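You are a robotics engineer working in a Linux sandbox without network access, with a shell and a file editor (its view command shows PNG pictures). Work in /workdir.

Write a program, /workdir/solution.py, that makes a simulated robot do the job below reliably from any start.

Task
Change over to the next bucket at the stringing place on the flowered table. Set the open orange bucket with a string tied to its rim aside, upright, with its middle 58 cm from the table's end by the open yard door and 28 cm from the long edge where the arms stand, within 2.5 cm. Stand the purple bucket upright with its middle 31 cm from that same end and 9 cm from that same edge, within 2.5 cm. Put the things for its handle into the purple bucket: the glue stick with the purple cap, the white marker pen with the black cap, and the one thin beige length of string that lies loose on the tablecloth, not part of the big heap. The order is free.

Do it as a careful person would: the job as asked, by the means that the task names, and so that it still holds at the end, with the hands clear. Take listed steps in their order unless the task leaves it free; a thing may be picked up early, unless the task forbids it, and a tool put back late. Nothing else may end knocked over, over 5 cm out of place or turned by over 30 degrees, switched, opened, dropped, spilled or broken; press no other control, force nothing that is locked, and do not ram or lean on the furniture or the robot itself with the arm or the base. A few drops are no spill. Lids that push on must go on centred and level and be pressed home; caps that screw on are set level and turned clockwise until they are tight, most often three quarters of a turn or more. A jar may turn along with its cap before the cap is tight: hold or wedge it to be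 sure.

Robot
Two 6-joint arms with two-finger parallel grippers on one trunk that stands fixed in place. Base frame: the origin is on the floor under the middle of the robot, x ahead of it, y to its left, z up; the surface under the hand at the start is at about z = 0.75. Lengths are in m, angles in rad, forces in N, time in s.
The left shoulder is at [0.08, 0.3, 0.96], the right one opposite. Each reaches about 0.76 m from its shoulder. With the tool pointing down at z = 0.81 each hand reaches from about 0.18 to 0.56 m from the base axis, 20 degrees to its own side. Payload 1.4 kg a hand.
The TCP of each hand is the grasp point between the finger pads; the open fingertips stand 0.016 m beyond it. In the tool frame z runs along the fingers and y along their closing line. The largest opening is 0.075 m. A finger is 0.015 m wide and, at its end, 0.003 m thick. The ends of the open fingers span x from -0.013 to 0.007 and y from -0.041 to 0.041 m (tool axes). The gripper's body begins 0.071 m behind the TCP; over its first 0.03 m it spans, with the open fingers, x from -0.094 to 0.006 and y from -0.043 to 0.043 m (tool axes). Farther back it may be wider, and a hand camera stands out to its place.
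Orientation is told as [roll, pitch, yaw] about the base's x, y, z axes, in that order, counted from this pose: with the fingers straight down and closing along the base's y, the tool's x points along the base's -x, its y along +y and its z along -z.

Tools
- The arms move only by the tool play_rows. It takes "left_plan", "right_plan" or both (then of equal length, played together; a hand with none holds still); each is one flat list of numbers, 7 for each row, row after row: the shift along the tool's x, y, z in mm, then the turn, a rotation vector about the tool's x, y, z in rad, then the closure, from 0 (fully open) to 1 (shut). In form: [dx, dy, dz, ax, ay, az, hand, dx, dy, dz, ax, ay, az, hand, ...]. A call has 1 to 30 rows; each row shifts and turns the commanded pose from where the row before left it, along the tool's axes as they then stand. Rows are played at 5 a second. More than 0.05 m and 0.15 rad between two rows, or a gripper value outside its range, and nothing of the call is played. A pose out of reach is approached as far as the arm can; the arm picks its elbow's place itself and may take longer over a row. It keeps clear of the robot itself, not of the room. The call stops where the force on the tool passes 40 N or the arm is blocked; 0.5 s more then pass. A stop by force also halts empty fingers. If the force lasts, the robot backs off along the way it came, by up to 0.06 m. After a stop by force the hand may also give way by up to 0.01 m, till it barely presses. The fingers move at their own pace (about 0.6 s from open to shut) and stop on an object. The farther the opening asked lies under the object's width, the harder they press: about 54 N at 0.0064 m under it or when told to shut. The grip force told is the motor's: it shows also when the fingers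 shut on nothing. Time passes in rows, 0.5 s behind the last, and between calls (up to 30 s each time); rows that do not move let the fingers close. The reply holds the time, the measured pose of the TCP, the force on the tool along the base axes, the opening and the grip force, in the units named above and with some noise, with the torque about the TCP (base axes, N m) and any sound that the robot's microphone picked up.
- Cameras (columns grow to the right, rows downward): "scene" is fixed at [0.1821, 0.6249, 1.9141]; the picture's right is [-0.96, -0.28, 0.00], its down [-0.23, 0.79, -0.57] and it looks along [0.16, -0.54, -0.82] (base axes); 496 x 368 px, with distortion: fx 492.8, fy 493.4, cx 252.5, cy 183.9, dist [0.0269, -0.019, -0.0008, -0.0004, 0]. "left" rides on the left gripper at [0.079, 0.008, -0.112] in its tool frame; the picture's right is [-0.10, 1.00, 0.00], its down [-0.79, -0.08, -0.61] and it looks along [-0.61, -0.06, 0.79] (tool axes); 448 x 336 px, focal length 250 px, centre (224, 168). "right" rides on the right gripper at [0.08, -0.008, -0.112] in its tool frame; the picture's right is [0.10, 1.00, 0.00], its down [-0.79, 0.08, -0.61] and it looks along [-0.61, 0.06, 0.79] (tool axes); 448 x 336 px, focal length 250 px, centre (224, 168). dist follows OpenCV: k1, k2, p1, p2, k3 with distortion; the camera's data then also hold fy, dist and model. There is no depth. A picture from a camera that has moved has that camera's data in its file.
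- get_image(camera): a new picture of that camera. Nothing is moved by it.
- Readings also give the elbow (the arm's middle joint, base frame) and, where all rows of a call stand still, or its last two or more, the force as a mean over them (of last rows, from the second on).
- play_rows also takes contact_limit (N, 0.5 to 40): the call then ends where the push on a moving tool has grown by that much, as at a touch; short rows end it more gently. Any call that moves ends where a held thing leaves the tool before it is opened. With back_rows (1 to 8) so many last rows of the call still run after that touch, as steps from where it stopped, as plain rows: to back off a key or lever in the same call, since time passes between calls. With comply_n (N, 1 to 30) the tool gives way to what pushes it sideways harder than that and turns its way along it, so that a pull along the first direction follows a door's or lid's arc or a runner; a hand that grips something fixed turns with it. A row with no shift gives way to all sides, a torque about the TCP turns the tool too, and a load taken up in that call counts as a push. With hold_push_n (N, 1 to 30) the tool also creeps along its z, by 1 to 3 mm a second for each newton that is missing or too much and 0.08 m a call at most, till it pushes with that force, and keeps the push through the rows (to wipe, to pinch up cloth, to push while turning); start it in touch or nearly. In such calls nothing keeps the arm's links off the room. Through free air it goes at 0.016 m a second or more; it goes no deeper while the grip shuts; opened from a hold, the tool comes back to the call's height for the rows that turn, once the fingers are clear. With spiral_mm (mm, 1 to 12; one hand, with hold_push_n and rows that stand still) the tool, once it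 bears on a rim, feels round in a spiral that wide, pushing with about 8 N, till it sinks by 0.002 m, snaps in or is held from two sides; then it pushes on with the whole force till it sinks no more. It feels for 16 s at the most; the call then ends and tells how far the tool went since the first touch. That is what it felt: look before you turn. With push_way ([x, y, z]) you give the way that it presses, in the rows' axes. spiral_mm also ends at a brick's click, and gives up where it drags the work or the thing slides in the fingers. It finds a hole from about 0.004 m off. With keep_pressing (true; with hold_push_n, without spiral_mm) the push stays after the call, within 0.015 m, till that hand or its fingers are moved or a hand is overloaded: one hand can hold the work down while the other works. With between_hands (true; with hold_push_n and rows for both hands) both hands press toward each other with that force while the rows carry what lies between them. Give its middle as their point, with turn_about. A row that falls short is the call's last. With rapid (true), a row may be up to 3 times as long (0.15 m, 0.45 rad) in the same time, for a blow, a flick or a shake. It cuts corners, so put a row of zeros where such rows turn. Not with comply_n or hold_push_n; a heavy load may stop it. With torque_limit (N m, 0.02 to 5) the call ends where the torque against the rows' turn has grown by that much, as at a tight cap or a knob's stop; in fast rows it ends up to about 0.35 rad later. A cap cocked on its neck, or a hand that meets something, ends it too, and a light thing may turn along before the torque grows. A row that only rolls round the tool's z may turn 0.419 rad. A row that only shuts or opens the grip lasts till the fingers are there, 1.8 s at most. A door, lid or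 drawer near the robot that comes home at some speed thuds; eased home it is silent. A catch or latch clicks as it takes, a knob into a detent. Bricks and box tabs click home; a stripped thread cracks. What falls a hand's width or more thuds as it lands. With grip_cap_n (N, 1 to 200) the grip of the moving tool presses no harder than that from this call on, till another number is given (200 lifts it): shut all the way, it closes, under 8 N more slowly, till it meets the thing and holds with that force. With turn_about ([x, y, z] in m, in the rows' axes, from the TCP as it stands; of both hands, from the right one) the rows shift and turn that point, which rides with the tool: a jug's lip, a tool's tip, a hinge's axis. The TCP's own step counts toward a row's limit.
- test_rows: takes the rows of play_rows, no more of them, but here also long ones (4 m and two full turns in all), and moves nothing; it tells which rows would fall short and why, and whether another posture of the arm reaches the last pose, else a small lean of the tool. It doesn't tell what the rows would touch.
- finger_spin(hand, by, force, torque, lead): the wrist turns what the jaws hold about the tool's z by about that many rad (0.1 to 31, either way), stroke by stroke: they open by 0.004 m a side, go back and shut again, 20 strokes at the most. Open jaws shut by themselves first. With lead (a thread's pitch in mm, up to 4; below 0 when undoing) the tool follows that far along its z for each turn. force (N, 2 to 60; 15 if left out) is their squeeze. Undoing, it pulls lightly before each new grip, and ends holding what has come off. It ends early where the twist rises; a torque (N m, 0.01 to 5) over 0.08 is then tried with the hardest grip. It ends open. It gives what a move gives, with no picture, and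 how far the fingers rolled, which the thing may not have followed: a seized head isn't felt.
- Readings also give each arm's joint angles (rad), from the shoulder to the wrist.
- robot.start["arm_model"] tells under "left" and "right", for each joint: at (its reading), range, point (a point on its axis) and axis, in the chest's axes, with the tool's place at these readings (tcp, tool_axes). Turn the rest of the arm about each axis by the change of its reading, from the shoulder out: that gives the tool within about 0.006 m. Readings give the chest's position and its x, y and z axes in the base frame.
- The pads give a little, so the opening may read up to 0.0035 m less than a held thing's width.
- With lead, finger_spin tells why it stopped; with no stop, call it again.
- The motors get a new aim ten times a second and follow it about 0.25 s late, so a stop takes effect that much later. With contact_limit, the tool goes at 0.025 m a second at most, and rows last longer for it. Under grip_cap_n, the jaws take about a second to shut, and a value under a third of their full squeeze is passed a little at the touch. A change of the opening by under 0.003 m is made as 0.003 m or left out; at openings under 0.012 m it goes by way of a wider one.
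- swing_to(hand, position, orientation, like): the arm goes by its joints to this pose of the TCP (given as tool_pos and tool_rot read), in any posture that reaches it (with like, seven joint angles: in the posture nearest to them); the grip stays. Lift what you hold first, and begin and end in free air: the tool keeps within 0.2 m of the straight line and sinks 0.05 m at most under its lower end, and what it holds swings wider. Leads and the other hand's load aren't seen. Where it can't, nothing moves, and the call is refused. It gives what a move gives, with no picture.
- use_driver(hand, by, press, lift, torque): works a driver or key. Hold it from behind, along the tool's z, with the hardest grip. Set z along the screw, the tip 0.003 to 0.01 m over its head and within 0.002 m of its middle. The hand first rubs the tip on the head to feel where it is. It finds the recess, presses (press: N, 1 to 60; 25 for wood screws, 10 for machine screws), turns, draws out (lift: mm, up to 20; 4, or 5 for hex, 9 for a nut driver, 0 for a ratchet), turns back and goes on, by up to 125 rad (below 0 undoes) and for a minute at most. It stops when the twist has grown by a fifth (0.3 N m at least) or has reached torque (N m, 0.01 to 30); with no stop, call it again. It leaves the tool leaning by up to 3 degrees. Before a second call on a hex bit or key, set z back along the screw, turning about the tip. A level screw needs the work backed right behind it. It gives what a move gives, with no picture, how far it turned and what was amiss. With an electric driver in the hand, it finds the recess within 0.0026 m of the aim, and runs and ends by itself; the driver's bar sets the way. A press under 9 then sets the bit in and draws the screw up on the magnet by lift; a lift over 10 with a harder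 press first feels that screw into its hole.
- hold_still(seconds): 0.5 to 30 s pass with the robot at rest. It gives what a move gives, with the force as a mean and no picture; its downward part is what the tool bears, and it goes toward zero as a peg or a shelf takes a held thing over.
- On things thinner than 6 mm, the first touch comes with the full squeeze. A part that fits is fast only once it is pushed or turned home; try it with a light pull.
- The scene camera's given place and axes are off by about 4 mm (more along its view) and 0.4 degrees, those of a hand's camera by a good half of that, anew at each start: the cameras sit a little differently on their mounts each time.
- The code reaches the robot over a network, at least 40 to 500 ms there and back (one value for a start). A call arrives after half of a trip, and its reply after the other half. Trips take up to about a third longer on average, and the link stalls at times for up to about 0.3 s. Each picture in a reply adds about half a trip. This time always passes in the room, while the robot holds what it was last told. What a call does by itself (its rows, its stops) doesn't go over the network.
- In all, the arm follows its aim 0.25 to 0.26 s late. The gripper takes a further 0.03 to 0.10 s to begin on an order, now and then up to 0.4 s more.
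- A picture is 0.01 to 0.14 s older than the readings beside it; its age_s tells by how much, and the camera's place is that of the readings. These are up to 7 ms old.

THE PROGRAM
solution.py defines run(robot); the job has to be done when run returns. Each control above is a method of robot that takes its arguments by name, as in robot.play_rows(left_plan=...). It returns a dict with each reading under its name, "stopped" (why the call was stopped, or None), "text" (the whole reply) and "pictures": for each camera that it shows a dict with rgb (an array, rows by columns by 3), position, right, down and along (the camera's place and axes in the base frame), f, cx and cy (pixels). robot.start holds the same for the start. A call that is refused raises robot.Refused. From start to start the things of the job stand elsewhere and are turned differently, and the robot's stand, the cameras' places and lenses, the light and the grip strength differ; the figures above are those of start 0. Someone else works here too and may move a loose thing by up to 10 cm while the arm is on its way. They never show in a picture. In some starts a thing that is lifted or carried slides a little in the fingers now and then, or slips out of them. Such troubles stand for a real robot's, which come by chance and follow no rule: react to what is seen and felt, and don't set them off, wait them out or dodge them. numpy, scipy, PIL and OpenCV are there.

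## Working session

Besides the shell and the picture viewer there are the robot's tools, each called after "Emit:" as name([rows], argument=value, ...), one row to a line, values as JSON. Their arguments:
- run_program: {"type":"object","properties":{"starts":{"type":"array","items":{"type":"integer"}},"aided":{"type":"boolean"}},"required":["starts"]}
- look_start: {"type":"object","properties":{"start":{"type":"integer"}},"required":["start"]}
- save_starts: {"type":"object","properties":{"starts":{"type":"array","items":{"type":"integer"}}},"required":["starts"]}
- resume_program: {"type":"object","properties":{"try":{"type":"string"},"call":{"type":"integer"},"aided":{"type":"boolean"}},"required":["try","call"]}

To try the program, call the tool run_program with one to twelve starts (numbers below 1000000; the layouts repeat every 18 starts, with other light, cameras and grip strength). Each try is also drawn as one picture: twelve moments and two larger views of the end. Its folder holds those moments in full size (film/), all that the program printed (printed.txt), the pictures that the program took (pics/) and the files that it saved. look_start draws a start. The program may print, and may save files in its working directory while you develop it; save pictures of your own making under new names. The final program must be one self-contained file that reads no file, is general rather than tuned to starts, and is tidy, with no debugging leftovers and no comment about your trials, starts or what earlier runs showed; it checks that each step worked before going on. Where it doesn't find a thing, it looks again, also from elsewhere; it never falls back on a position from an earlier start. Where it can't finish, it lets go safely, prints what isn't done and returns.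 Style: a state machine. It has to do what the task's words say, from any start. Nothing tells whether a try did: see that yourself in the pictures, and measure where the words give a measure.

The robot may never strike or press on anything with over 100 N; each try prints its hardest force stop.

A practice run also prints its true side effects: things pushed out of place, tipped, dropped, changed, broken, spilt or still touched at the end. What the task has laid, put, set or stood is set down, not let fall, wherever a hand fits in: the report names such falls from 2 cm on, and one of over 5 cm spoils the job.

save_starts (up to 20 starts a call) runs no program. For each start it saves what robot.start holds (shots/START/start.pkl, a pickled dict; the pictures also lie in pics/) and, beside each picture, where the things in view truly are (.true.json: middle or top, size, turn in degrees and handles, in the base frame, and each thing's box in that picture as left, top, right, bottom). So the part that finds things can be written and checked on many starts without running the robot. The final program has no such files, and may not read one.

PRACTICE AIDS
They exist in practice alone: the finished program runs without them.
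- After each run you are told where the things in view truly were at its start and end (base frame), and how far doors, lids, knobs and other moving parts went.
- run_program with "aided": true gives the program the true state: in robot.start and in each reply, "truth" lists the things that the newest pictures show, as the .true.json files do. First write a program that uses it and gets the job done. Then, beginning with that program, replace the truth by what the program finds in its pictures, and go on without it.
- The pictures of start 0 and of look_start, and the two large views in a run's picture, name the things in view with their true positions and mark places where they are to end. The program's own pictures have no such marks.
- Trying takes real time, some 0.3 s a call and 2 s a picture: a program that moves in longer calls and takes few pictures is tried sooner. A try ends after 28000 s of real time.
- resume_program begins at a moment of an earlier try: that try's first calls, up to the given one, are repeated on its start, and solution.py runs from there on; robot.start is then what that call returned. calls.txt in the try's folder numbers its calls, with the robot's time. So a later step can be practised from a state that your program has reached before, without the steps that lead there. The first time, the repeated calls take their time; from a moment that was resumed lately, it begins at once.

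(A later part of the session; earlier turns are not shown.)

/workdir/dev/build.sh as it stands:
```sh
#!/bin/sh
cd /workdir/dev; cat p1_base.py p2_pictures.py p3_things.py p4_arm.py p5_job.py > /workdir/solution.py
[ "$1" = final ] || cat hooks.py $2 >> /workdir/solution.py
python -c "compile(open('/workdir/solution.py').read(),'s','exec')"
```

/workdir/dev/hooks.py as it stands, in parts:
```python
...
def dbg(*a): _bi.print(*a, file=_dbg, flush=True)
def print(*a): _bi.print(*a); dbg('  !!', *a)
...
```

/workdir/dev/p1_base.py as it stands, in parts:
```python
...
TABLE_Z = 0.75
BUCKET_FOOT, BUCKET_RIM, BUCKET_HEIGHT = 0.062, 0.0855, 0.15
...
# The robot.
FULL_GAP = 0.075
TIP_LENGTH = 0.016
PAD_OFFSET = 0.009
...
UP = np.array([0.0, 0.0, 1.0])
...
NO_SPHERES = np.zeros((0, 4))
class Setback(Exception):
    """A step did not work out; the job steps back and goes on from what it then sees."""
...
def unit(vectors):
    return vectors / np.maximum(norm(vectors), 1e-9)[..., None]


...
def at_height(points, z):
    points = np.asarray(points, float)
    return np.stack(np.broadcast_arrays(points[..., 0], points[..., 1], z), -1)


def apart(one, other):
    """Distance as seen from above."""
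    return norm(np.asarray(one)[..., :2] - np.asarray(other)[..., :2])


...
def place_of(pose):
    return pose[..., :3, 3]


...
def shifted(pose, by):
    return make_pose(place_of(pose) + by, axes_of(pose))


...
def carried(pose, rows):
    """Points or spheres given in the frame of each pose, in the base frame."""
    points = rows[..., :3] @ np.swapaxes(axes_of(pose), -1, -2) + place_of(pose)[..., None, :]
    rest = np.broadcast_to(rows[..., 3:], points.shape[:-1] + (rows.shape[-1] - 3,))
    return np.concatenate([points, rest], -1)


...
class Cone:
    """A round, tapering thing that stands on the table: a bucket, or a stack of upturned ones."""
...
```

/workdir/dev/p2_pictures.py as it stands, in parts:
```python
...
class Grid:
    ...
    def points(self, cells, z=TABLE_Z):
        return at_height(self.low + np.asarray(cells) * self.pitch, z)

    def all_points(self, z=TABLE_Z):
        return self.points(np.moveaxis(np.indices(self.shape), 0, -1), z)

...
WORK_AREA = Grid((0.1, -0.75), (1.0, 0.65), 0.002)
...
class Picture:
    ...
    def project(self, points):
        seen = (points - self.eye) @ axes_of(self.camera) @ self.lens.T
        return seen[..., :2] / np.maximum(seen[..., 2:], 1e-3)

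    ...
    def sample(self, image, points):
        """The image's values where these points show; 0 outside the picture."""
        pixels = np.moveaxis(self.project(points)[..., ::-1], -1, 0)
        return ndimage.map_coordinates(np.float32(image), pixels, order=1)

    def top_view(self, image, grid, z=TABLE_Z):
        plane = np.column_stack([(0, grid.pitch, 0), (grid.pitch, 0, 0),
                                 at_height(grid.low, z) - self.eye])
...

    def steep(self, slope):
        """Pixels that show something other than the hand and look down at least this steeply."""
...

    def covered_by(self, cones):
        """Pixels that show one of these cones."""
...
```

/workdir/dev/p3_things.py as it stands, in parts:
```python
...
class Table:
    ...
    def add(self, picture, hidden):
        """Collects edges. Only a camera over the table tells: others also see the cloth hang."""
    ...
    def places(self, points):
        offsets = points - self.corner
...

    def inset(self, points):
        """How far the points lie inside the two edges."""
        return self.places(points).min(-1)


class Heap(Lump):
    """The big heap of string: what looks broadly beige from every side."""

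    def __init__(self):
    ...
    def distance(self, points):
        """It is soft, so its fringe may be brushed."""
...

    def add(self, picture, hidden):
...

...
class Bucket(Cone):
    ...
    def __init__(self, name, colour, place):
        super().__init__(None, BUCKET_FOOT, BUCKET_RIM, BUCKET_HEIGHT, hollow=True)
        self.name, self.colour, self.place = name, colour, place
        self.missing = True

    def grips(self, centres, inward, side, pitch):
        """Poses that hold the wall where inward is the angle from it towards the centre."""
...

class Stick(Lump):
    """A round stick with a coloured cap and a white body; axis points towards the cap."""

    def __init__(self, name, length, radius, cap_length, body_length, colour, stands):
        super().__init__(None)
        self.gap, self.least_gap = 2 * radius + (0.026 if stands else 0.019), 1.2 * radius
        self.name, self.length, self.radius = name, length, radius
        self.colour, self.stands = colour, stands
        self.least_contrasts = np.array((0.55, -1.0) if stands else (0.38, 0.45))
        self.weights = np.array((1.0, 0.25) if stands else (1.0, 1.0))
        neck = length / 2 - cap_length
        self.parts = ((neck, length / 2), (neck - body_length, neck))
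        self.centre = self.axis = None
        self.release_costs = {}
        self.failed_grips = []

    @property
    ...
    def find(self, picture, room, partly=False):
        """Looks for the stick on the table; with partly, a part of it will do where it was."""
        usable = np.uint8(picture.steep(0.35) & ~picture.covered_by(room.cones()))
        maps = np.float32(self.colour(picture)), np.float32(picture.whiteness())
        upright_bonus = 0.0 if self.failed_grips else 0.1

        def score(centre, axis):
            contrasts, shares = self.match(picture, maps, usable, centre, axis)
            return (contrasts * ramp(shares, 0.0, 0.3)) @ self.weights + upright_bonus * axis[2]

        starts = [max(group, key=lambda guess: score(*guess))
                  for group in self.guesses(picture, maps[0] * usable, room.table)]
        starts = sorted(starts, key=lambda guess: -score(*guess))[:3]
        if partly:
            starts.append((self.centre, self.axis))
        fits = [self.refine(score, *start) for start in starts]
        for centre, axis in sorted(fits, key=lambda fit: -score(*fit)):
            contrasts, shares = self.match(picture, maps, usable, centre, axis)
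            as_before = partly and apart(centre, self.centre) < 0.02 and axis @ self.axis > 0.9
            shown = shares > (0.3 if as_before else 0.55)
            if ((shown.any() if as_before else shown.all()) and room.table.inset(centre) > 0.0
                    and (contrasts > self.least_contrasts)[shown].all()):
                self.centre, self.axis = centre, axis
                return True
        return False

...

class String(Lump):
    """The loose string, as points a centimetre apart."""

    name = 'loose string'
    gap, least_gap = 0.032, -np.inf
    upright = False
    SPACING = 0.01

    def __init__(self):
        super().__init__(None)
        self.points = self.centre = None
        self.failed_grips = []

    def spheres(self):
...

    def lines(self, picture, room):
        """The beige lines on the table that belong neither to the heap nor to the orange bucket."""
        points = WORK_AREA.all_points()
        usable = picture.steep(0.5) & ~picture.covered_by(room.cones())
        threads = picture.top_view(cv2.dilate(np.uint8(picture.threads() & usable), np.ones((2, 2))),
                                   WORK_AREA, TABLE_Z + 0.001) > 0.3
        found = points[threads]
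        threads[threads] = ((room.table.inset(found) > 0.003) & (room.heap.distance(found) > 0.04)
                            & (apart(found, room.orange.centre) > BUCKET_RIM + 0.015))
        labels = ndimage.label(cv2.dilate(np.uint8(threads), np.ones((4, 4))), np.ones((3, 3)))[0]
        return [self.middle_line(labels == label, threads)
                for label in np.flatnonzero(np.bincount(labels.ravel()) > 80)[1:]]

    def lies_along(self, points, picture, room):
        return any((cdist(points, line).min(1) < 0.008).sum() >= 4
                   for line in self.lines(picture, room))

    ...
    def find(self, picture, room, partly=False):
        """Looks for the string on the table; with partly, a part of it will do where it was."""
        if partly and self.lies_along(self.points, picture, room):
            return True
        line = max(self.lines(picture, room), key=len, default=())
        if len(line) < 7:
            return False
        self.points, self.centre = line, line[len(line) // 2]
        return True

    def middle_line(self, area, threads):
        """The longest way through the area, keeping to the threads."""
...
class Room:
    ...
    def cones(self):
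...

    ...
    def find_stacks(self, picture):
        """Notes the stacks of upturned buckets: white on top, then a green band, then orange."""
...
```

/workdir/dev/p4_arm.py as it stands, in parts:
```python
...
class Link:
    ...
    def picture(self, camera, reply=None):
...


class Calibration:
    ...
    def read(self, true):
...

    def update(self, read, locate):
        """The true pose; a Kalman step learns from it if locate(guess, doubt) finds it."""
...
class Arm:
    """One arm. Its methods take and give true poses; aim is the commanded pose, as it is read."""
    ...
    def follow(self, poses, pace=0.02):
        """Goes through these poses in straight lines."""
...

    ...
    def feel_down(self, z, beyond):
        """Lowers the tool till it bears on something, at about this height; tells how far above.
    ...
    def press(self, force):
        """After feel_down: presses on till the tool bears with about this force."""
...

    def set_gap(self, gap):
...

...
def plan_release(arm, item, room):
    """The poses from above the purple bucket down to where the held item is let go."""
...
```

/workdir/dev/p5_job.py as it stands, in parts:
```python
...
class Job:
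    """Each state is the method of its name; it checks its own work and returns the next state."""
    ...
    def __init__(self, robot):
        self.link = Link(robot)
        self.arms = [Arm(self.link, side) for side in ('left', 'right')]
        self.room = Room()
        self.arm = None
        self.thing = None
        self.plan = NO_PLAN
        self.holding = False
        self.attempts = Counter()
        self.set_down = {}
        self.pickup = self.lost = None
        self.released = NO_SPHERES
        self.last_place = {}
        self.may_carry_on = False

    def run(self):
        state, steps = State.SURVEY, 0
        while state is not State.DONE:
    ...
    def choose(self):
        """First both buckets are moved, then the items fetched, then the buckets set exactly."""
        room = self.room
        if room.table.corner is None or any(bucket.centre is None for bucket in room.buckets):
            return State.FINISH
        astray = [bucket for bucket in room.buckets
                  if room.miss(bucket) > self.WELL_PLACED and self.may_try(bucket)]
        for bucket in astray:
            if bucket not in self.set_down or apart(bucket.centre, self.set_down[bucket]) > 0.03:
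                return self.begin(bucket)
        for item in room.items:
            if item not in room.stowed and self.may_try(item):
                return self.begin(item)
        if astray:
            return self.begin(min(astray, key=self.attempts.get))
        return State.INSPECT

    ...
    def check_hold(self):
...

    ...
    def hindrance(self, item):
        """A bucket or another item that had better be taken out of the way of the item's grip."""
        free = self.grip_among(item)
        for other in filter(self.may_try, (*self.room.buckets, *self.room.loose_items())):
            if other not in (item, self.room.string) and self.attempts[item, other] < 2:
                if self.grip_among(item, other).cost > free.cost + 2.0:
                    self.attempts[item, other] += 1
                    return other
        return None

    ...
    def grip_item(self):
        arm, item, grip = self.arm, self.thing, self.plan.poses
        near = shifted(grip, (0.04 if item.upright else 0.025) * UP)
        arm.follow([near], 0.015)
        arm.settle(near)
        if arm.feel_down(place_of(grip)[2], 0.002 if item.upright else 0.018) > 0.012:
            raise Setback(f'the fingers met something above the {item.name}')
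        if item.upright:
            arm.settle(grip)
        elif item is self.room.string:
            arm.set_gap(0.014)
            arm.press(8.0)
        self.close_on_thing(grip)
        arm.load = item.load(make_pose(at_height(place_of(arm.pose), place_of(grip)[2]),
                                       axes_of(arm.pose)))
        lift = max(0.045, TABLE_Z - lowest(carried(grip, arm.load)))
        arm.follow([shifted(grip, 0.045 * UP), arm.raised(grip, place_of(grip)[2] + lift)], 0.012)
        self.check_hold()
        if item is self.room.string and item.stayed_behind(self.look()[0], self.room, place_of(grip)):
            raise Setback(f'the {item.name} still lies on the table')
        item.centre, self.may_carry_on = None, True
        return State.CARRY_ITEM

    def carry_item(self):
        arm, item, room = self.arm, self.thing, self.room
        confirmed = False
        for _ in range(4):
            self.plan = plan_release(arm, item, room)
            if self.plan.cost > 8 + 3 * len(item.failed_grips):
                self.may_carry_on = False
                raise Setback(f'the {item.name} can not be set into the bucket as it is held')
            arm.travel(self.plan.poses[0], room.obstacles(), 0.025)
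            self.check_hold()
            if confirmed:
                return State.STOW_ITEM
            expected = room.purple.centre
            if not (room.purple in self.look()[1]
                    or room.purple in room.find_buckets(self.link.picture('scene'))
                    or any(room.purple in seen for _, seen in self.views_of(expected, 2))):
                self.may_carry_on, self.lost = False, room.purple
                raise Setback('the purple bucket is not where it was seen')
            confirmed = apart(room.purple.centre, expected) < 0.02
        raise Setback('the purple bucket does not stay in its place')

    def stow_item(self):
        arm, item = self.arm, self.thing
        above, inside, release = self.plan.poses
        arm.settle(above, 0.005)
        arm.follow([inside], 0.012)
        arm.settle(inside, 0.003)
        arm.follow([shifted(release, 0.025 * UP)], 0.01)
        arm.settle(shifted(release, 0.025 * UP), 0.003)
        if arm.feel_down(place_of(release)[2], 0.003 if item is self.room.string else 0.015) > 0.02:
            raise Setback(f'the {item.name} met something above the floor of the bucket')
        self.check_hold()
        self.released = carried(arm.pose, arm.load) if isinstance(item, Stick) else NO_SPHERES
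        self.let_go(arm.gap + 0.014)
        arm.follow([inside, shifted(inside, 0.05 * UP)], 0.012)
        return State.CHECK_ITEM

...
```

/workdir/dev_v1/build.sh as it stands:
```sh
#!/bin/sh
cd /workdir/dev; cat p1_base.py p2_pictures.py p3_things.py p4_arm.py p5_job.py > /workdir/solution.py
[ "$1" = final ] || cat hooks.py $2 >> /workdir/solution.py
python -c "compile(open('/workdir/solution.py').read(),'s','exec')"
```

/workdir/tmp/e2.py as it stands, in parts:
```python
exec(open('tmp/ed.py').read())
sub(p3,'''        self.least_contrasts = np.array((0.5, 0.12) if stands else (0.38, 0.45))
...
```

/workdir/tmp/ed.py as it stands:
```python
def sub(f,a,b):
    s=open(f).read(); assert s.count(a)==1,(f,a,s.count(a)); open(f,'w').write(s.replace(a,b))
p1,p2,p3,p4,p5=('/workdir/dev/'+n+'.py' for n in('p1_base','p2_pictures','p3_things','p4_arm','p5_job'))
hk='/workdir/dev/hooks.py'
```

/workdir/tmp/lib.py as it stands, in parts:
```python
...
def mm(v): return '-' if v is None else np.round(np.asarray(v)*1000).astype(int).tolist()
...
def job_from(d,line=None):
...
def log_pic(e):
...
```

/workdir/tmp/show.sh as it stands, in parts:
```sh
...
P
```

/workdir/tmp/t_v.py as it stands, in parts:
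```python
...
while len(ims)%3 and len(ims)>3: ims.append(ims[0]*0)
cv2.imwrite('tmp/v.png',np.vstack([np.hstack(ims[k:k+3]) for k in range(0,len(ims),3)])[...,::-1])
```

```bash
cd /workdir; sh tmp/show.sh 014_start21 'FIND_ITEM' 62 200; echo; sh tmp/show.sh 014_start22 'FIND_ITEM' 26 200
```

```text
FIND_ITEM loose string t 177.6
 pic 12 left at [295,333,954] [90.1,-14.6,-0.8] ([3,2,1],0.6)
=| O[484,-157] P[302,131] S[291,301] M[980,-90,759] G[285,-234,798]
REACH_ITEM loose string t 188.1
 pic 13 left at [289,300,866] [123,-19.5,0.6] ([-1,-2,0],0.2)
=| O[484,-157] P[302,131] S[291,301] M[980,-90,759] G[285,-234,798]
 plan 1.68 left ([291,301,766],[122.6,-20,0])
GRIP_ITEM loose string t 196.2
 feel 0 at [291,302,766] 25/4.1 14/2.9 8/2.1 4/1.9 0/5.4 0/9.5
 press 8.2 -> 12.3 friction 2.1 [292,302,766]
 pic 14 left S[288,321,751] at [288,299,868] [122.9,-20.3,0.7] ([0,0,0],0.1)
=| gap 0.0
 !! GRIP_ITEM: the loose string still lies on the table
RECOVER loose string t 210.5
 feel 0 at [294,301,766] 64/0.4 51/2.0 38/2.6 27/2.7 14/4.3 9/3.5 4/1.7 1/5.1 0/9.8
 pic 15 scene S[281,315,751]
=po| O[485,-155] P[303,131] S[291,301] M[980,-90,759] G[285,-234,798]
FIND_ITEM loose string t 232.3
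 pic 16 left at [300,328,954] [89.9,-14.2,-0.7] ([1,1,0],0.3)
=| O[485,-155] P[303,131] S[283,290] M[980,-90,759] G[285,-234,798]
REACH_ITEM loose string t 239.1
 pic 17 left at [268,299,865] [100.4,-19.4,0.2] ([1,-1,0],0.1)
=| O[485,-155] P[303,131] S[283,290] M[980,-90,759] G[285,-234,798]
 plan 2.3 left ([267,299,766],[100.8,-20,0])
GRIP_ITEM loose string t 247.3
 feel 0 at [267,299,766] 25/1.5 14/2.4 7/3.1 3/2.2 0/5.1 0/8.5
 press 7.2 -> 13.1 friction 2.4 [269,299,766]
 pic 18 left S[274,293,871] at [267,297,887] [101,-20.3,0.3] ([0,0,0],0.1)
=| gap 0.0
CARRY_ITEM loose string t 264.1
 pic 19 left S[303,146,1013] at [300,132,1077] [67.7,-12.9,-11.6] ([-1,2,0],0.3)
=p| plan 0.3 left ([301,130,1074],[67.5,-12.9,-11.9]) ([284,83,796],[69.8,-10,0])
 gap 0.0
STOW_ITEM loose string t 275.4
 feel -7 at [284,83,789] 24/1.5 13/1.5 8/2.0 4/1.3 0/2.7 -3/2.4 -7/0.8
CHECK_ITEM loose string t 295.9
 pic 20 left S[281,112,760] at [298,117,958] [59.9,-5.3,0.2] ([-1,0,0],0.1)
=p|CHOOSE loose string t 300.1
FIND_ITEM marker pen t 300.1
 pic 21 scene
=po| pic 22 right at [289,-159,961] [-59.6,-14.3,1] ([2,0,1],0.3)
=| O[485,-155] P[303,131] S- M[275,-131,759] G[285,-234,798]
REACH_ITEM marker pen t 312.6
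 O[485,-155] P[303,131] S- M[275,-131,759] G[285,-234,798]
 plan 4.31 right ([241,-131,766],[-1,-5,-0])
REACH_BUCKET orange bucket t 312.6
 pic 23 right at [402,-174,947] [-70.5,-0.1,10.7] ([-1,1,0],0.2)
=o| O[484,-157] P[303,131] S- M[275,-131,759] G[285,-234,798]
 plan 0.09 right ([404,-174,887],[-71.4,-0,11]) ([485,-197,887],[-77.6,-0,11])
GRIP_BUCKET orange bucket t 319.3
 feel -3 at [404,-174,884] 40/0.1 29/2.8 17/2.4 8/1.8 5/1.5 2/2.4 -3/1.5
 gap 0.0032
CARRY_BUCKET orange bucket t 334.2
 gap 0.0029
SET_BUCKET_DOWN orange bucket t 339.3
 feel 0 at [488,-198,887] 17/1.6 8/1.6 4/1.7 0/2.3 0/5.2
 pic 24 right O[564,-188,826]t0 at [486,-198,938] [-77.8,-0.1,9.8] ([0,0,-1],0.1)
=o| O[567,-188] P[303,131] S- M[275,-131,759] G[285,-234,798]
FIND_ITEM marker pen t 349.6
 pic 25 right at [278,-161,958] [-75.4,-14.9,0.1] ([1,0,0],0.2)
=| O[567,-188] P[303,131] S- M[275,-131,759] G[285,-234,798]
REACH_ITEM marker pen t 355.2

FIND_ITEM loose string t 138.6
 pic 9 left at [399,327,955] [104.5,-15.2,-0.4] ([3,0,2],0.4)
=| O[575,-137] P[388,129] S[391,300] M[367,-128,759] G[377,-166,798]
REACH_ITEM loose string t 143.3
 pic 10 left at [357,314,863] [125.5,-19.5,0.2] ([1,-1,-1],0.1)
=| O[575,-137] P[388,129] S[391,300] M[367,-128,759] G[377,-166,798]
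 plan 1.96 left ([357,315,766],[126,-20,0])
GRIP_ITEM loose string t 152.2
 feel 2 at [358,316,768] 23/0.7 15/1.4 7/1.4 2/3.1 2/6.2
 press 5.7 -> 11.2 friction 1.4 [357,315,768]
 pic 11 left S[387,322,751] at [355,315,913] [126.7,-20.5,1] ([0,1,0],0.1)
=| gap 0.0
 !! GRIP_ITEM: the loose string still lies on the table
RECOVER loose string t 168.9
 feel 2 at [360,314,768] 63/2.3 51/1.7 39/2.1 27/0.9 15/3.3 8/2.5 4/2.2 2/6.0 2/11.3
 pic 12 scene S[378,318,751]
=op| O[576,-137] P[393,130] S[391,300] M[367,-128,759] G[377,-166,798]
FIND_ITEM loose string t 189.5
 pic 13 left at [400,326,951] [89.7,-14.4,-0.4] ([0,0,0],0.2)
=| O[576,-137] P[393,130] S[378,296] M[367,-128,759] G[377,-166,798]
REACH_ITEM loose string t 195.0
 pic 14 left at [331,322,865] [118.8,-10.3,0.4] ([0,-1,0],0.1)
=| O[576,-137] P[393,130] S[378,296] M[367,-128,759] G[377,-166,798]
 plan 1.98 left ([331,324,766],[119.3,-10,0])
GRIP_ITEM loose string t 203.2
 feel 1 at [331,323,767] 25/1.0 13/1.8 8/1.5 3/3.7 1/5.4 1/12.5
```

```bash
cd /workdir; sh tmp/show.sh 014_start21 'REACH_ITEM marker' 18 200 1; echo; sh tmp/show.sh 014_start33 'FIND_ITEM glue' 16 200; grep -h "plan.*\|^CARRY_ITEM marker\|^REACH_ITEM marker" runs/01[246]*/dbg.txt | grep -A1 "marker" | grep plan | awk '{print $2,$3}' | tr '\n' ' '
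```

```text
REACH_ITEM marker pen t 355.2
 pic 26 right at [297,-133,865] [-1.6,-24.6,0.3] ([2,0,-2],0.2)
=| O[567,-188] P[303,131] S- M[275,-131,759] G[285,-234,798]
 plan 1.5 right ([292,-131,766],[0,-25,0])
GRIP_ITEM marker pen t 367.2
 feel 2 at [293,-130,768] 25/1.7 13/1.8 7/2.6 3/3.5 2/3.5
 gap 0.0189
CARRY_ITEM marker pen t 378.1
 pic 27 right M[300,134,976]t53 at [308,128,997] [-1.8,28.1,6.4] ([-2,-1,-5],0.9)
=po| plan 0.87 right ([305,127,1004],[-2.8,28.9,7.9]) ([311,127,830],[0.7,25,0])
 gap 0.0189
STOW_ITEM marker pen t 389.8
 feel 5 at [313,130,835] 27/1.1 16/1.5 8/1.9 5/1.8 5/2.7
CHECK_ITEM marker pen t 408.6
 pic 28 right M[296,131,780]t16 S[282,112,760] at [308,98,953] [-59.7,-14.2,-0.5] ([1,-1,0],0.4)
=p|CHOOSE marker pen t 415.4
FIND_ITEM glue stick t 415.4
 pic 29 right at [298,-263,941] [-60.2,-15.2,0.2] ([3,2,2],0.4)

FIND_ITEM glue stick t 340.1
 pic 22 right at [281,-281,941] [-75.4,-15,0] ([0,0,1],0.2)
=| O[601,-273] P[342,79] S- M- G[281,-256,798]
REACH_ITEM glue stick t 344.7
 pic 23 right at [280,-251,893] [-75,14.7,-0.1] ([-1,0,0],0.0)
=| O[601,-273] P[342,79] S- M- G[281,-256,798]
 plan 0.14 right ([280,-253,833],[-75,15,0])
 !! REACH_ITEM: the glue stick is not where it was seen
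RECOVER glue stick t 350.2
 pic 24 scene
=op| O[601,-273] P[343,79] S- M- G[281,-256,798]
FIND_ITEM glue stick t 358.5
 pic 25 right at [283,-287,941] [-74.9,-14.3,0.8] ([0,-1,0],0.2)
=| O[601,-273] P[343,79] S- M- G[280,-257,798]
REACH_ITEM glue stick t 363.7
 pic 26 right at [276,-254,892] [-30.6,14.6,0.2] ([-1,0,-1],0.1)
2.12 right op| plan 2.06 right p| plan 1.96 right op| plan 1.97 right p| plan 1.2 left op| plan 1.81 right op| plan 4.31 right 1.5 right po| plan 3.96 left po| plan 1.59 right 0.88 right 2.49 right op| plan 1.65 left op| plan 1.76 right op| plan 2.21 right op| plan 1.84 right p| plan 1.53 left op| plan 2.0 right po| plan 1.56 right op| plan 9.26 right 10.64 right 7.8 right po| plan 1.64 left op| plan 1.7 left op| plan 
```

```bash
cd /workdir; cat > tmp/t_s.py <<'E'
exec(open('/workdir/tmp/lib.py').read())
import multiprocessing as mp
def work(d):
    j,r,L=job_from(d); T={}; out=[]
    for i,e in enumerate(L['log']):
        T.update({t['name']:t for t in e['truth'] if t.get('tilt')!=180})
        if 'stray string' not in T: continue
        p=log_pic(e); r.orange.centre=at_height(T['paper bucket with a string']['centre'],TABLE_Z); r.purple.centre=at_height(T['paper bucket']['centre'],TABLE_Z)
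        if e['tag'] in('GRIP_ITEM','CARRY_ITEM'): continue
        for l in r.string.lines(p,r):
            if len(l)>=7 and apart(l,T['stray string']['centre']).min()>0.06: out.append((d[9:],i,e['cam'],e['tag'][:6],len(l),mm(l[len(l)//2][:2]),'dO',mm(apart(l,r.orange.centre).min()),'heap',mm(r.heap.distance(l).min()),'ins',mm(r.table.inset(l).max())))
    return out
with mp.Pool(2) as P: R=sum(P.map(work,sorted(glob.glob('runs/01[246]*'))),[])
for x in R: print(*x)
E
time python tmp/t_s.py
```

```text
start12 0 scene SURVEY 8 [257, -341] dO 252 heap 66 ins 23
start12 6 right SET_BU 7 [540, -379] dO 101 heap 42 ins 309
start12 22 right REACH_ 12 [547, -398] dO 101 heap 41 ins 326
start14 3 left SURVEY 11 [539, 124] dO 169 heap 236 ins 319
start14 6 right SET_BU 17 [579, -313] dO 101 heap 54 ins 379
start14 33 right REACH_ 16 [576, -305] dO 101 heap 55 ins 378
start2 20 right REACH_ 9 [623, -302] dO 98 heap 43 ins 344
start7 3 left SURVEY 8 [483, 24] dO 164 heap 228 ins 271
start7 4 left SURVEY 9 [642, 289] dO 441 heap 497 ins 67
start7 13 left FIND_I 7 [676, 255] dO 571 heap 465 ins 113
start21 3 left SURVEY 9 [460, 115] dO 142 heap 212 ins 290
start22 3 left SURVEY 15 [551, 110] dO 121 heap 174 ins 314
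start22 4 left SURVEY 7 [529, 143] dO 152 heap 145 ins 257
start22 4 left SURVEY 7 [585, 135] dO 190 heap 158 ins 302
start22 12 scene RECOVE 7 [349, -188] dO 230 heap 73 ins 63
start22 23 right REACH_ 13 [630, -291] dO 118 heap 41 ins 379
start23 5 right REACH_ 7 [438, -207] dO 169 heap 41 ins 208
start23 15 scene RECOVE 7 [289, -299] dO 247 heap 49 ins 66
start23 27 scene RECOVE 7 [279, -298] dO 260 heap 51 ins 39
start23 30 right SET_BU 8 [629, -372] dO 175 heap 105 ins 416
start23 54 right REACH_ 8 [626, -369] dO 171 heap 104 ins 415
start24 15 scene FIND_I 7 [337, -261] dO 242 heap 66 ins 49
start26 7 right REACH_ 7 [522, 26] dO 355 heap 226 ins 295
start27 3 left SURVEY 7 [488, 64] dO 140 heap 209 ins 256
start27 4 left SURVEY 20 [391, 388] dO 428 heap 557 ins 5
start28 3 left SURVEY 7 [478, 123] dO 175 heap 224 ins 297
start28 5 left REACH_ 8 [500, 123] dO 203 heap 230 ins 326
start28 7 left REACH_ 7 [502, 151] dO 224 heap 261 ins 298
start28 9 left REACH_ 7 [505, 151] dO 224 heap 257 ins 303
start28 10 scene RECOVE 7 [499, 126] dO 206 heap 237 ins 313
start28 14 left REACH_ 7 [402, 365] dO 346 heap 455 ins 104
start28 28 right REACH_ 15 [515, 163] dO 398 heap 264 ins 290
start29 3 left SURVEY 9 [677, 298] dO 399 heap 460 ins 105
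start29 4 left SURVEY 8 [428, 388] dO 428 heap 559 ins 4
start29 20 right REACH_ 17 [629, -322] dO 98 heap 41 ins 395
start31 0 scene SURVEY 7 [260, -46] dO 102 heap 99 ins 38
start33 18 right REACH_ 11 [647, -403] dO 98 heap 83 ins 440
start34 3 left SURVEY 9 [517, 45] dO 169 heap 256 ins 267
start34 26 right REACH_ 8 [571, -348] dO 102 heap 44 ins 320
start34 27 right REACH_ 11 [619, -402] dO 134 heap 41 ins 373
start34 30 right REACH_ 10 [611, -389] dO 128 heap 41 ins 367
start35 15 right FIND_I 8 [600, -303] dO 99 heap 44 ins 338
start35 16 left REACH_ 8 [321, -186] dO 224 heap 87 ins 62
start35 29 right REACH_ 7 [643, -291] dO 99 heap 81 ins 376
start35 15 right FIND_I 8 [596, -302] dO 99 heap 42 ins 334
start35 16 left REACH_ 8 [323, -186] dO 222 heap 84 ins 63
real	0m46.518s
user	1m19.059s
sys	0m3.076s
```

```bash
cd /workdir; cat > tmp/t_s2.py <<'E'
exec(open('/workdir/tmp/lib.py').read())
ims=[]
for a in sys.argv[1:]:
    d,n=a.split(':'); n=int(n); j,r,L=job_from('runs/'+d); T={}
    for e in L['log'][:n+1]: T.update({t['name']:t for t in e['truth'] if t.get('tilt')!=180})
    p=log_pic(e); r.orange.centre=at_height(T['paper bucket with a string']['centre'],TABLE_Z); r.purple.centre=at_height(T['paper bucket']['centre'],TABLE_Z)
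    im=np.ascontiguousarray(e['pic']['rgb'])[:336,:448].copy()
    for l in r.string.lines(p,r):
        if len(l)>=7:
            for q in p.project(l): cv2.circle(im,(int(q[0]),int(q[1])),1,(0,255,0),-1)
    cv2.putText(im,a[4:],(4,16),0,.5,(255,255,0),1); ims.append(im)
while len(ims)%3: ims.append(ims[0]*0)
cv2.imwrite('tmp/v.png',np.vstack([np.hstack(ims[k:k+3]) for k in range(0,len(ims),3)])[...,::-1])
E
python tmp/t_s2.py 012_start14:6 014_start22:3 014_start27:4 014_start28:28 014_start29:20 012_start7:4
```

```text
(no output)
```

View /workdir/tmp/v.png

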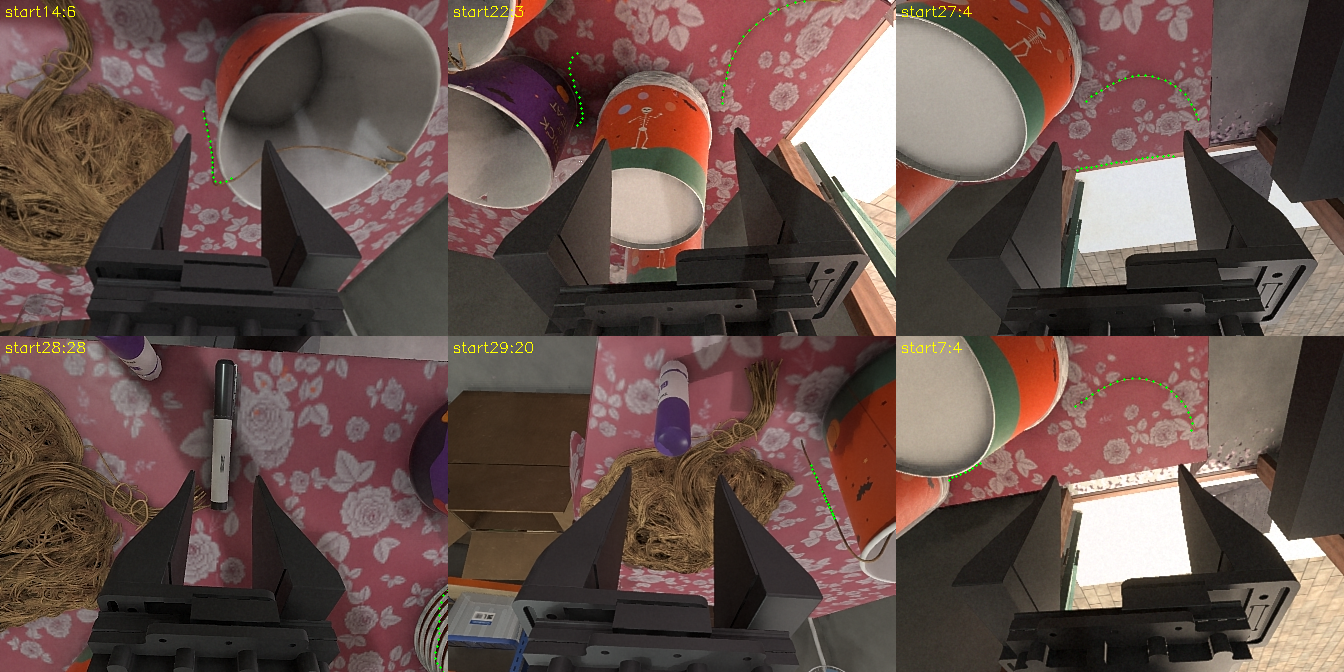

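```bash
cd /workdir; cat > tmp/e3.py <<'E'
exec(open('tmp/ed.py').read())
s=open(p3).read()
a=s.index('''    def lines(self, picture, room):'''); b=s.index('''    def lies_along(''')
s=s[:a]+'''    def lines(self, picture, room):
        """The beige lines on the table, apart from the heap and what hangs from the orange rim."""
        hanging = Cone(room.orange.centre, BUCKET_RIM + 0.01, BUCKET_RIM + 0.01, BUCKET_HEIGHT)
        usable = picture.steep(0.5) & ~picture.covered_by(room.cones() + [hanging])
        threads = picture.top_view(cv2.dilate(np.uint8(picture.threads() & usable), np.ones((2, 2))),
                                   WORK_AREA, TABLE_Z + 0.001) > 0.3
        found = WORK_AREA.all_points()[threads]
        threads[threads] = room.table.bears(found) & (room.heap.distance(found) > 0.04)
        labels = ndimage.label(cv2.dilate(np.uint8(threads), np.ones((4, 4))), np.ones((3, 3)))[0]
        lines = [self.middle_line(labels == label, threads)
                 for label in np.flatnonzero(np.bincount(labels.ravel()) > 80)[1:]]
        return [line for line in lines if room.table.inset(line).max() > 0.012]

'''+s[b:]
open(p3,'w').write(s)
sub(p3,'''        return self.places(points).min(-1)
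''','''        return self.places(points).min(-1)

    def bears(self, points):
        """Whether the points lie on the part of the table that the arms can reach."""
        return (self.inset(points) > 0.002) & (points[..., 0] < REACH)
''')
sub(p1,"FULL_GAP = 0.075\n","REACH = 0.74\nFULL_GAP = 0.075\n")
sub(p3,"and room.table.inset(centre) > 0.0\n","and room.table.bears(centre)\n")
E
python tmp/e3.py; cat > tmp/t_s.py <<'E'
exec(open('/workdir/tmp/lib.py').read())
import multiprocessing as mp
def work(d):
    j,r,L=job_from(d); T={}; out=[]; r.stacks=[]
    for i,e in enumerate(L['log']):
        T.update({t['name']:t for t in e['truth'] if t.get('tilt')!=180})
        if 'stray string' not in T: continue
        p=log_pic(e)
        if i<5 or e['tag']=='FIND_ITEM': r.find_stacks(p)
        r.orange.centre=at_height(T['paper bucket with a string']['centre'],TABLE_Z); r.purple.centre=at_height(T['paper bucket']['centre'],TABLE_Z)
        if e['tag'] in('GRIP_ITEM','CARRY_ITEM'): continue
        for l in r.string.lines(p,r):
            mb=ndimage.minimum_filter(p.blue,3)
            if len(l)>=7: out.append((apart(l,T['stray string']['centre']).min()>0.06,d[9:],i,e['cam'],e['tag'][:6],len(l),mm(l[len(l)//2][:2]),round(float(np.median(p.sample(mb,l))),2),'dO',mm(apart(l,r.orange.centre).min()),'heap',mm(r.heap.distance(l).min()),'ins',mm(r.table.inset(l).max())))
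    return out,mm([s.centre[:2] for s in r.stacks])
with mp.Pool(2) as P: R=P.map(work,sorted(glob.glob('runs/01[246]*')))
print([x[1] for x in R]); R=sum([x[0] for x in R],[])
for x in R:
    if x[0]: print(*x[1:])
for tag in('SURVEY','FIND_I','REACH_'):
  for sc in(True,False): print(tag,sc,[(x[5],x[7]) for x in R if not x[0] and x[4]==tag and (x[3]=='scene')==sc])
E
time python tmp/t_s.py
```

```text
[[[550, 136]], [[454, 240]], [[505, 129]], [[502, 227]], [[566, 196]], [[507, 136]], [[466, 241]], [[558, 233]], [[505, 179]], [[563, 180]], [[511, 143]], [[506, 179]], [[466, 248], [668, 329]], [[560, 189]], [[505, 223]], [[493, 184]], [[553, 135]], [[546, 194]], [[546, 195]]]
start12 0 scene SURVEY 9 [258, -339] -0.06 dO 252 heap 68 ins 23
start14 3 left SURVEY 11 [539, 124] -0.16 dO 169 heap 236 ins 319
start7 3 left SURVEY 8 [483, 24] -0.23 dO 164 heap 228 ins 271
start7 4 left SURVEY 9 [642, 289] -0.08 dO 441 heap 497 ins 67
start7 13 left FIND_I 7 [676, 255] -0.14 dO 571 heap 465 ins 113
start21 3 left SURVEY 9 [454, 119] -0.11 dO 141 heap 212 ins 249
start21 4 left SURVEY 7 [433, 148] -0.11 dO 177 heap 258 ins 248
start21 5 left SURVEY 10 [422, 131] -0.17 dO 153 heap 212 ins 240
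start22 3 left SURVEY 15 [551, 110] -0.18 dO 121 heap 174 ins 314
start22 4 left SURVEY 7 [585, 135] -0.07 dO 190 heap 158 ins 302
start22 12 scene RECOVE 7 [349, -188] -0.05 dO 230 heap 73 ins 63
start23 15 scene RECOVE 7 [289, -299] -0.09 dO 247 heap 49 ins 66
start23 27 scene RECOVE 7 [279, -298] -0.05 dO 260 heap 51 ins 39
start24 15 scene FIND_I 7 [337, -261] -0.07 dO 242 heap 66 ins 49
start26 7 right REACH_ 7 [522, 26] -0.15 dO 355 heap 226 ins 295
start27 3 left SURVEY 7 [488, 64] -0.2 dO 140 heap 209 ins 256
start28 3 left SURVEY 7 [478, 123] -0.14 dO 175 heap 224 ins 297
start28 5 left REACH_ 8 [500, 123] -0.15 dO 203 heap 230 ins 326
start28 10 scene RECOVE 7 [499, 126] -0.15 dO 206 heap 237 ins 313
start28 28 right REACH_ 15 [517, 154] -0.33 dO 389 heap 257 ins 296
start34 3 left SURVEY 9 [517, 45] -0.16 dO 169 heap 256 ins 267
start34 26 right REACH_ 8 [571, -348] -0.1 dO 102 heap 44 ins 320
start34 27 right REACH_ 11 [619, -402] -0.1 dO 134 heap 41 ins 373
start34 30 right REACH_ 10 [611, -389] -0.12 dO 128 heap 41 ins 367
start35 16 left REACH_ 8 [321, -186] -0.12 dO 224 heap 87 ins 62
start35 16 left REACH_ 8 [323, -186] -0.11 dO 222 heap 84 ins 63
SURVEY True [(23, -0.08), (11, -0.09), (23, -0.12), (13, -0.08), (14, -0.13), (15, -0.1), (15, -0.12), (7, -0.06), (7, -0.05), (18, -0.11), (11, -0.08), (18, -0.1), (15, -0.09), (12, -0.06), (25, -0.11), (9, -0.07), (13, -0.08), (14, -0.08)]
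SURVEY False [(11, -0.17), (24, -0.18), (24, -0.13), (24, -0.21), (10, -0.14), (18, -0.11), (12, -0.19), (24, -0.15), (7, -0.15), (23, -0.17), (23, -0.13), (19, -0.18), (24, -0.13), (7, -0.17), (24, -0.18), (14, -0.18), (23, -0.15), (23, -0.18), (8, -0.18), (23, -0.17), (22, -0.11), (14, -0.17), (23, -0.13), (10, -0.14), (18, -0.14), (7, -0.16), (23, -0.18), (10, -0.13), (11, -0.15), (24, -0.17), (13, -0.17), (23, -0.16), (13, -0.18), (23, -0.16)]
FIND_I True [(8, -0.08)]
FIND_I False [(15, -0.2), (24, -0.2), (24, -0.2), (21, -0.18), (12, -0.19), (19, -0.2), (24, -0.2), (23, -0.18), (22, -0.19), (22, -0.2), (20, -0.2), (21, -0.2), (15, -0.2), (19, -0.21), (24, -0.19), (20, -0.21), (21, -0.18), (19, -0.2), (23, -0.18), (24, -0.19), (21, -0.18), (19, -0.19), (19, -0.18)]
REACH_ True []
REACH_ False [(10, -0.18), (12, -0.22), (24, -0.24), (18, -0.25), (15, -0.24), (11, -0.23), (15, -0.25), (17, -0.27), (18, -0.27), (16, -0.23), (17, -0.23), (15, -0.16), (24, -0.25), (23, -0.26), (15, -0.24), (19, -0.26), (19, -0.23), (19, -0.26), (9, -0.16), (21, -0.15), (12, -0.16), (22, -0.15), (12, -0.16), (21, -0.14), (12, -0.17), (22, -0.15), (12, -0.16), (16, -0.22), (19, -0.22), (23, -0.24), (19, -0.24), (22, -0.21), (17, -0.12), (14, -0.23), (17, -0.13), (14, -0.24)]
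real	1m38.905s
user	3m2.999s
sys	0m5.218s
```

```bash
cd /workdir; cat > tmp/e4.py <<'E'
exec(open('tmp/ed.py').read())
sub(p3,'''class Stick(Lump):
''','''class Item(Lump):
    """A thing that goes into the purple bucket; centre is None while it isn't seen on the table."""

    def __init__(self, name, gap, least_gap):
        super().__init__(None)
        self.name, self.gap, self.least_gap = name, gap, least_gap
        self.centre = None
        self.attempts = 0
        self.failed_grips = []


class Stick(Item):
''')
sub(p3,'''        super().__init__(None)
        self.gap, self.least_gap = 2 * radius + (0.026 if stands else 0.019), 1.2 * radius
        self.name, self.length, self.radius = name, length, radius
        self.colour, self.stands = colour, stands
''','''        super().__init__(name, 2 * radius + (0.026 if stands else 0.019), 1.2 * radius)
        self.length, self.radius, self.colour, self.stands = length, radius, colour, stands
''')
sub(p3,'''        self.centre = self.axis = None
        self.release_costs = {}
        self.failed_grips = []
''','''        self.axis = None
        self.release_costs = {}
''')
sub(p3,'''class String(Lump):
    """The loose string, as points a centimetre apart."""

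    name = 'loose string'
    gap, least_gap = 0.032, -np.inf
    upright''','''class String(Item):
    """The loose string, as points a centimetre apart."""

    upright''')
sub(p3,'''        super().__init__(None)
        self.points = self.centre = None
        self.failed_grips = []
''','''        super().__init__('loose string', 0.032, -np.inf)
        self.points = None
''')
sub(p3,'''        """Looks for the string on the table; with partly, a part of it will do where it was."""
''','''        """Looks for the string on the table; with partly, a part of it will do where it was.

        It may lie in a tangle once it has been handled, so later attempts take shorter lines.
        """
''')
sub(p3,"        if len(line) < 7:\n","        if len(line) < np.clip(21 - 5 * self.attempts, 7, 16):\n")
sub(p3,"        upright_bonus = 0.0 if self.failed_grips else 0.1\n","")
sub(p3,"+ upright_bonus * axis[2]","+ 0.06 * axis[2]")
sub(p3,"        self.missing = True\n","        self.missing = True\n        self.attempts = 0\n")
s=open(p5).read()
import re
s=s.replace("self.attempts[item, other]","self.cleared[item, other]").replace("self.attempts = Counter()","self.cleared = Counter()")
s=re.sub(r"self\.attempts\[(\w+)\]",r"\1.attempts",s).replace("key=self.attempts.get","key=lambda bucket: bucket.attempts")
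open(p5,'w').write(s)
sub(p5,'''        if arm.feel_down(place_of(release)[2], 0.003 if item is self.room.string else 0.015) > 0.02:
            raise Setback(f'the {item.name} met something above the floor of the bucket')
        self.check_hold()
        self.released = carried(arm.pose, arm.load) if isinstance(item, Stick) else NO_SPHERES
''','''        solid = isinstance(item, Stick)
        height = arm.feel_down(place_of(release)[2], 0.015 if solid else 0.003)
        if height > 0.02:
            raise Setback(f'the {item.name} met something above the floor of the bucket')
        if solid and height > -0.015:
            arm.press(2.5)
        self.check_hold()
        self.released = carried(arm.pose, arm.load) if solid else NO_SPHERES
''')
sub(p5,'''        confirmed = False
        for _ in range(4):
            self.plan = plan_release(arm, item, room)
            if self.plan.cost > 8 + 3 * len(item.failed_grips):''','''        confirmed = False
        for _ in range(4):
            self.plan = plan_release(arm, item, room)
            if self.plan.cost > max(8, self.grip_cost + 2) + 3 * len(item.failed_grips):''')
sub(p5,'''        item.centre, self.may_carry_on = None, True
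''','''        item.centre, self.may_carry_on, self.grip_cost = None, True, min(self.plan.cost, 11)
''')
sub(p5,'''        self.may_carry_on = False

    def run''','''        self.may_carry_on = False
        self.grip_cost = 0.0

    def run''')
E
python tmp/e4.py; grep -n "attempts" dev/p5_job.py; sed -n 1,40p dev/exp3.py
```

```text
113:            bucket.attempts = self.MAX_ATTEMPTS
118:        thing.attempts += 1
122:        return thing.attempts < self.MAX_ATTEMPTS
169:            return self.begin(min(astray, key=lambda bucket: bucket.attempts))
290:        item.attempts += self.MAX_ATTEMPTS // 2
def run(robot):
    j = Job(robot); r = j.room; s = r.string
    j.survey()
    base = String.grips
    out = []
    for pitch, force in [(p, f) for f in (8, 3, 14) for p in (10, -10, 0, 20, -20)] * 1:
        def grips(self):
            count = len(self.points)
            index, twist, flip = combinations(np.arange(3, count - 3), degrees(-20, 20, 20), (0.0, np.pi))
            yaw = bearing(self.points[index + 2] - self.points[index - 2]) + twist + flip
            return make_pose(at_height(self.points[index], TABLE_Z + TIP_LENGTH), attitude(yaw, np.radians(pitch))), 0.05 * np.abs(index - (count - 1) / 2) + 2 * twist**2
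        String.grips = grips
        try:
            j.thing = s
            if not out: j.find_item()
            plan = plan_grip(j.arms[:1], r, s, r.obstacles(s))
            if not plan.arm: out.append((pitch, force, 'noplan')); continue
            j.use(plan.arm); arm = j.arm; grip = plan.poses
            arm.travel(shifted(grip, 0.06 * UP), r.obstacles()); arm.set_gap(s.gap)
            near = shifted(grip, 0.02 * UP)
            arm.follow([near], 0.015); arm.settle(near); arm.feel_down(place_of(grip)[2], 0.018)
            if force > 3: arm.set_gap(0.014); arm.press(force)
            f = arm.push; arm.set_gap(0.0)
            arm.follow([shifted(grip, 0.025 * UP)], 0.012)
            t = [t for t in robot.get_image(camera='left')['truth'] if t['name'] == 'stray string'] or [t for t in robot.get_image(camera='scene')['truth'] if t['name'] == 'stray string']
            out.append((pitch, force, round(f), mm(t[0]['top_z']) if t else None, att_of(grip)[0]))
            arm.follow([shifted(grip, 0.004 * UP)], 0.012); arm.set_gap(0.03)
            arm.follow([shifted(grip, 0.11 * UP)], 0.03)
            old = s.points
            if not s.find(j.look()[0], r) or len(s.points) < 12: j.find_item()
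        except Setback as e: out.append((pitch, force, str(e)))
    _bi.print(out)
```

```bash
cd /workdir; sh dev/build.sh dev; cat > dev/exp5.py <<'E'
_dropped = set()
def _travel(self, pose, obstacles, pace=0.035, _f=Arm.travel):
    if _J.get('state') == 'CARRY_ITEM' and _J['job'].thing not in _dropped:
        item = _J['job'].thing; _dropped.add(item)
        if item.name in DROP:
            p = self.pose; way = unit(at_height(place_of(pose) - place_of(p), 0.0))
            self.follow([shifted(p, 0.03 * way + 0.02 * UP)], 0.03)
            self.set_gap(0.06); self.set_gap(0.0); dbg('   DROPPED', item.name)
    return _f(self, pose, obstacles, pace)
Arm.travel = _travel
DROP = ('glue stick', 'loose string', 'marker pen')
def _init(self, robot, _f=Job.__init__): _f(self, robot); _J['job'] = self
Job.__init__ = _init
E
```

```text
(no output)
```

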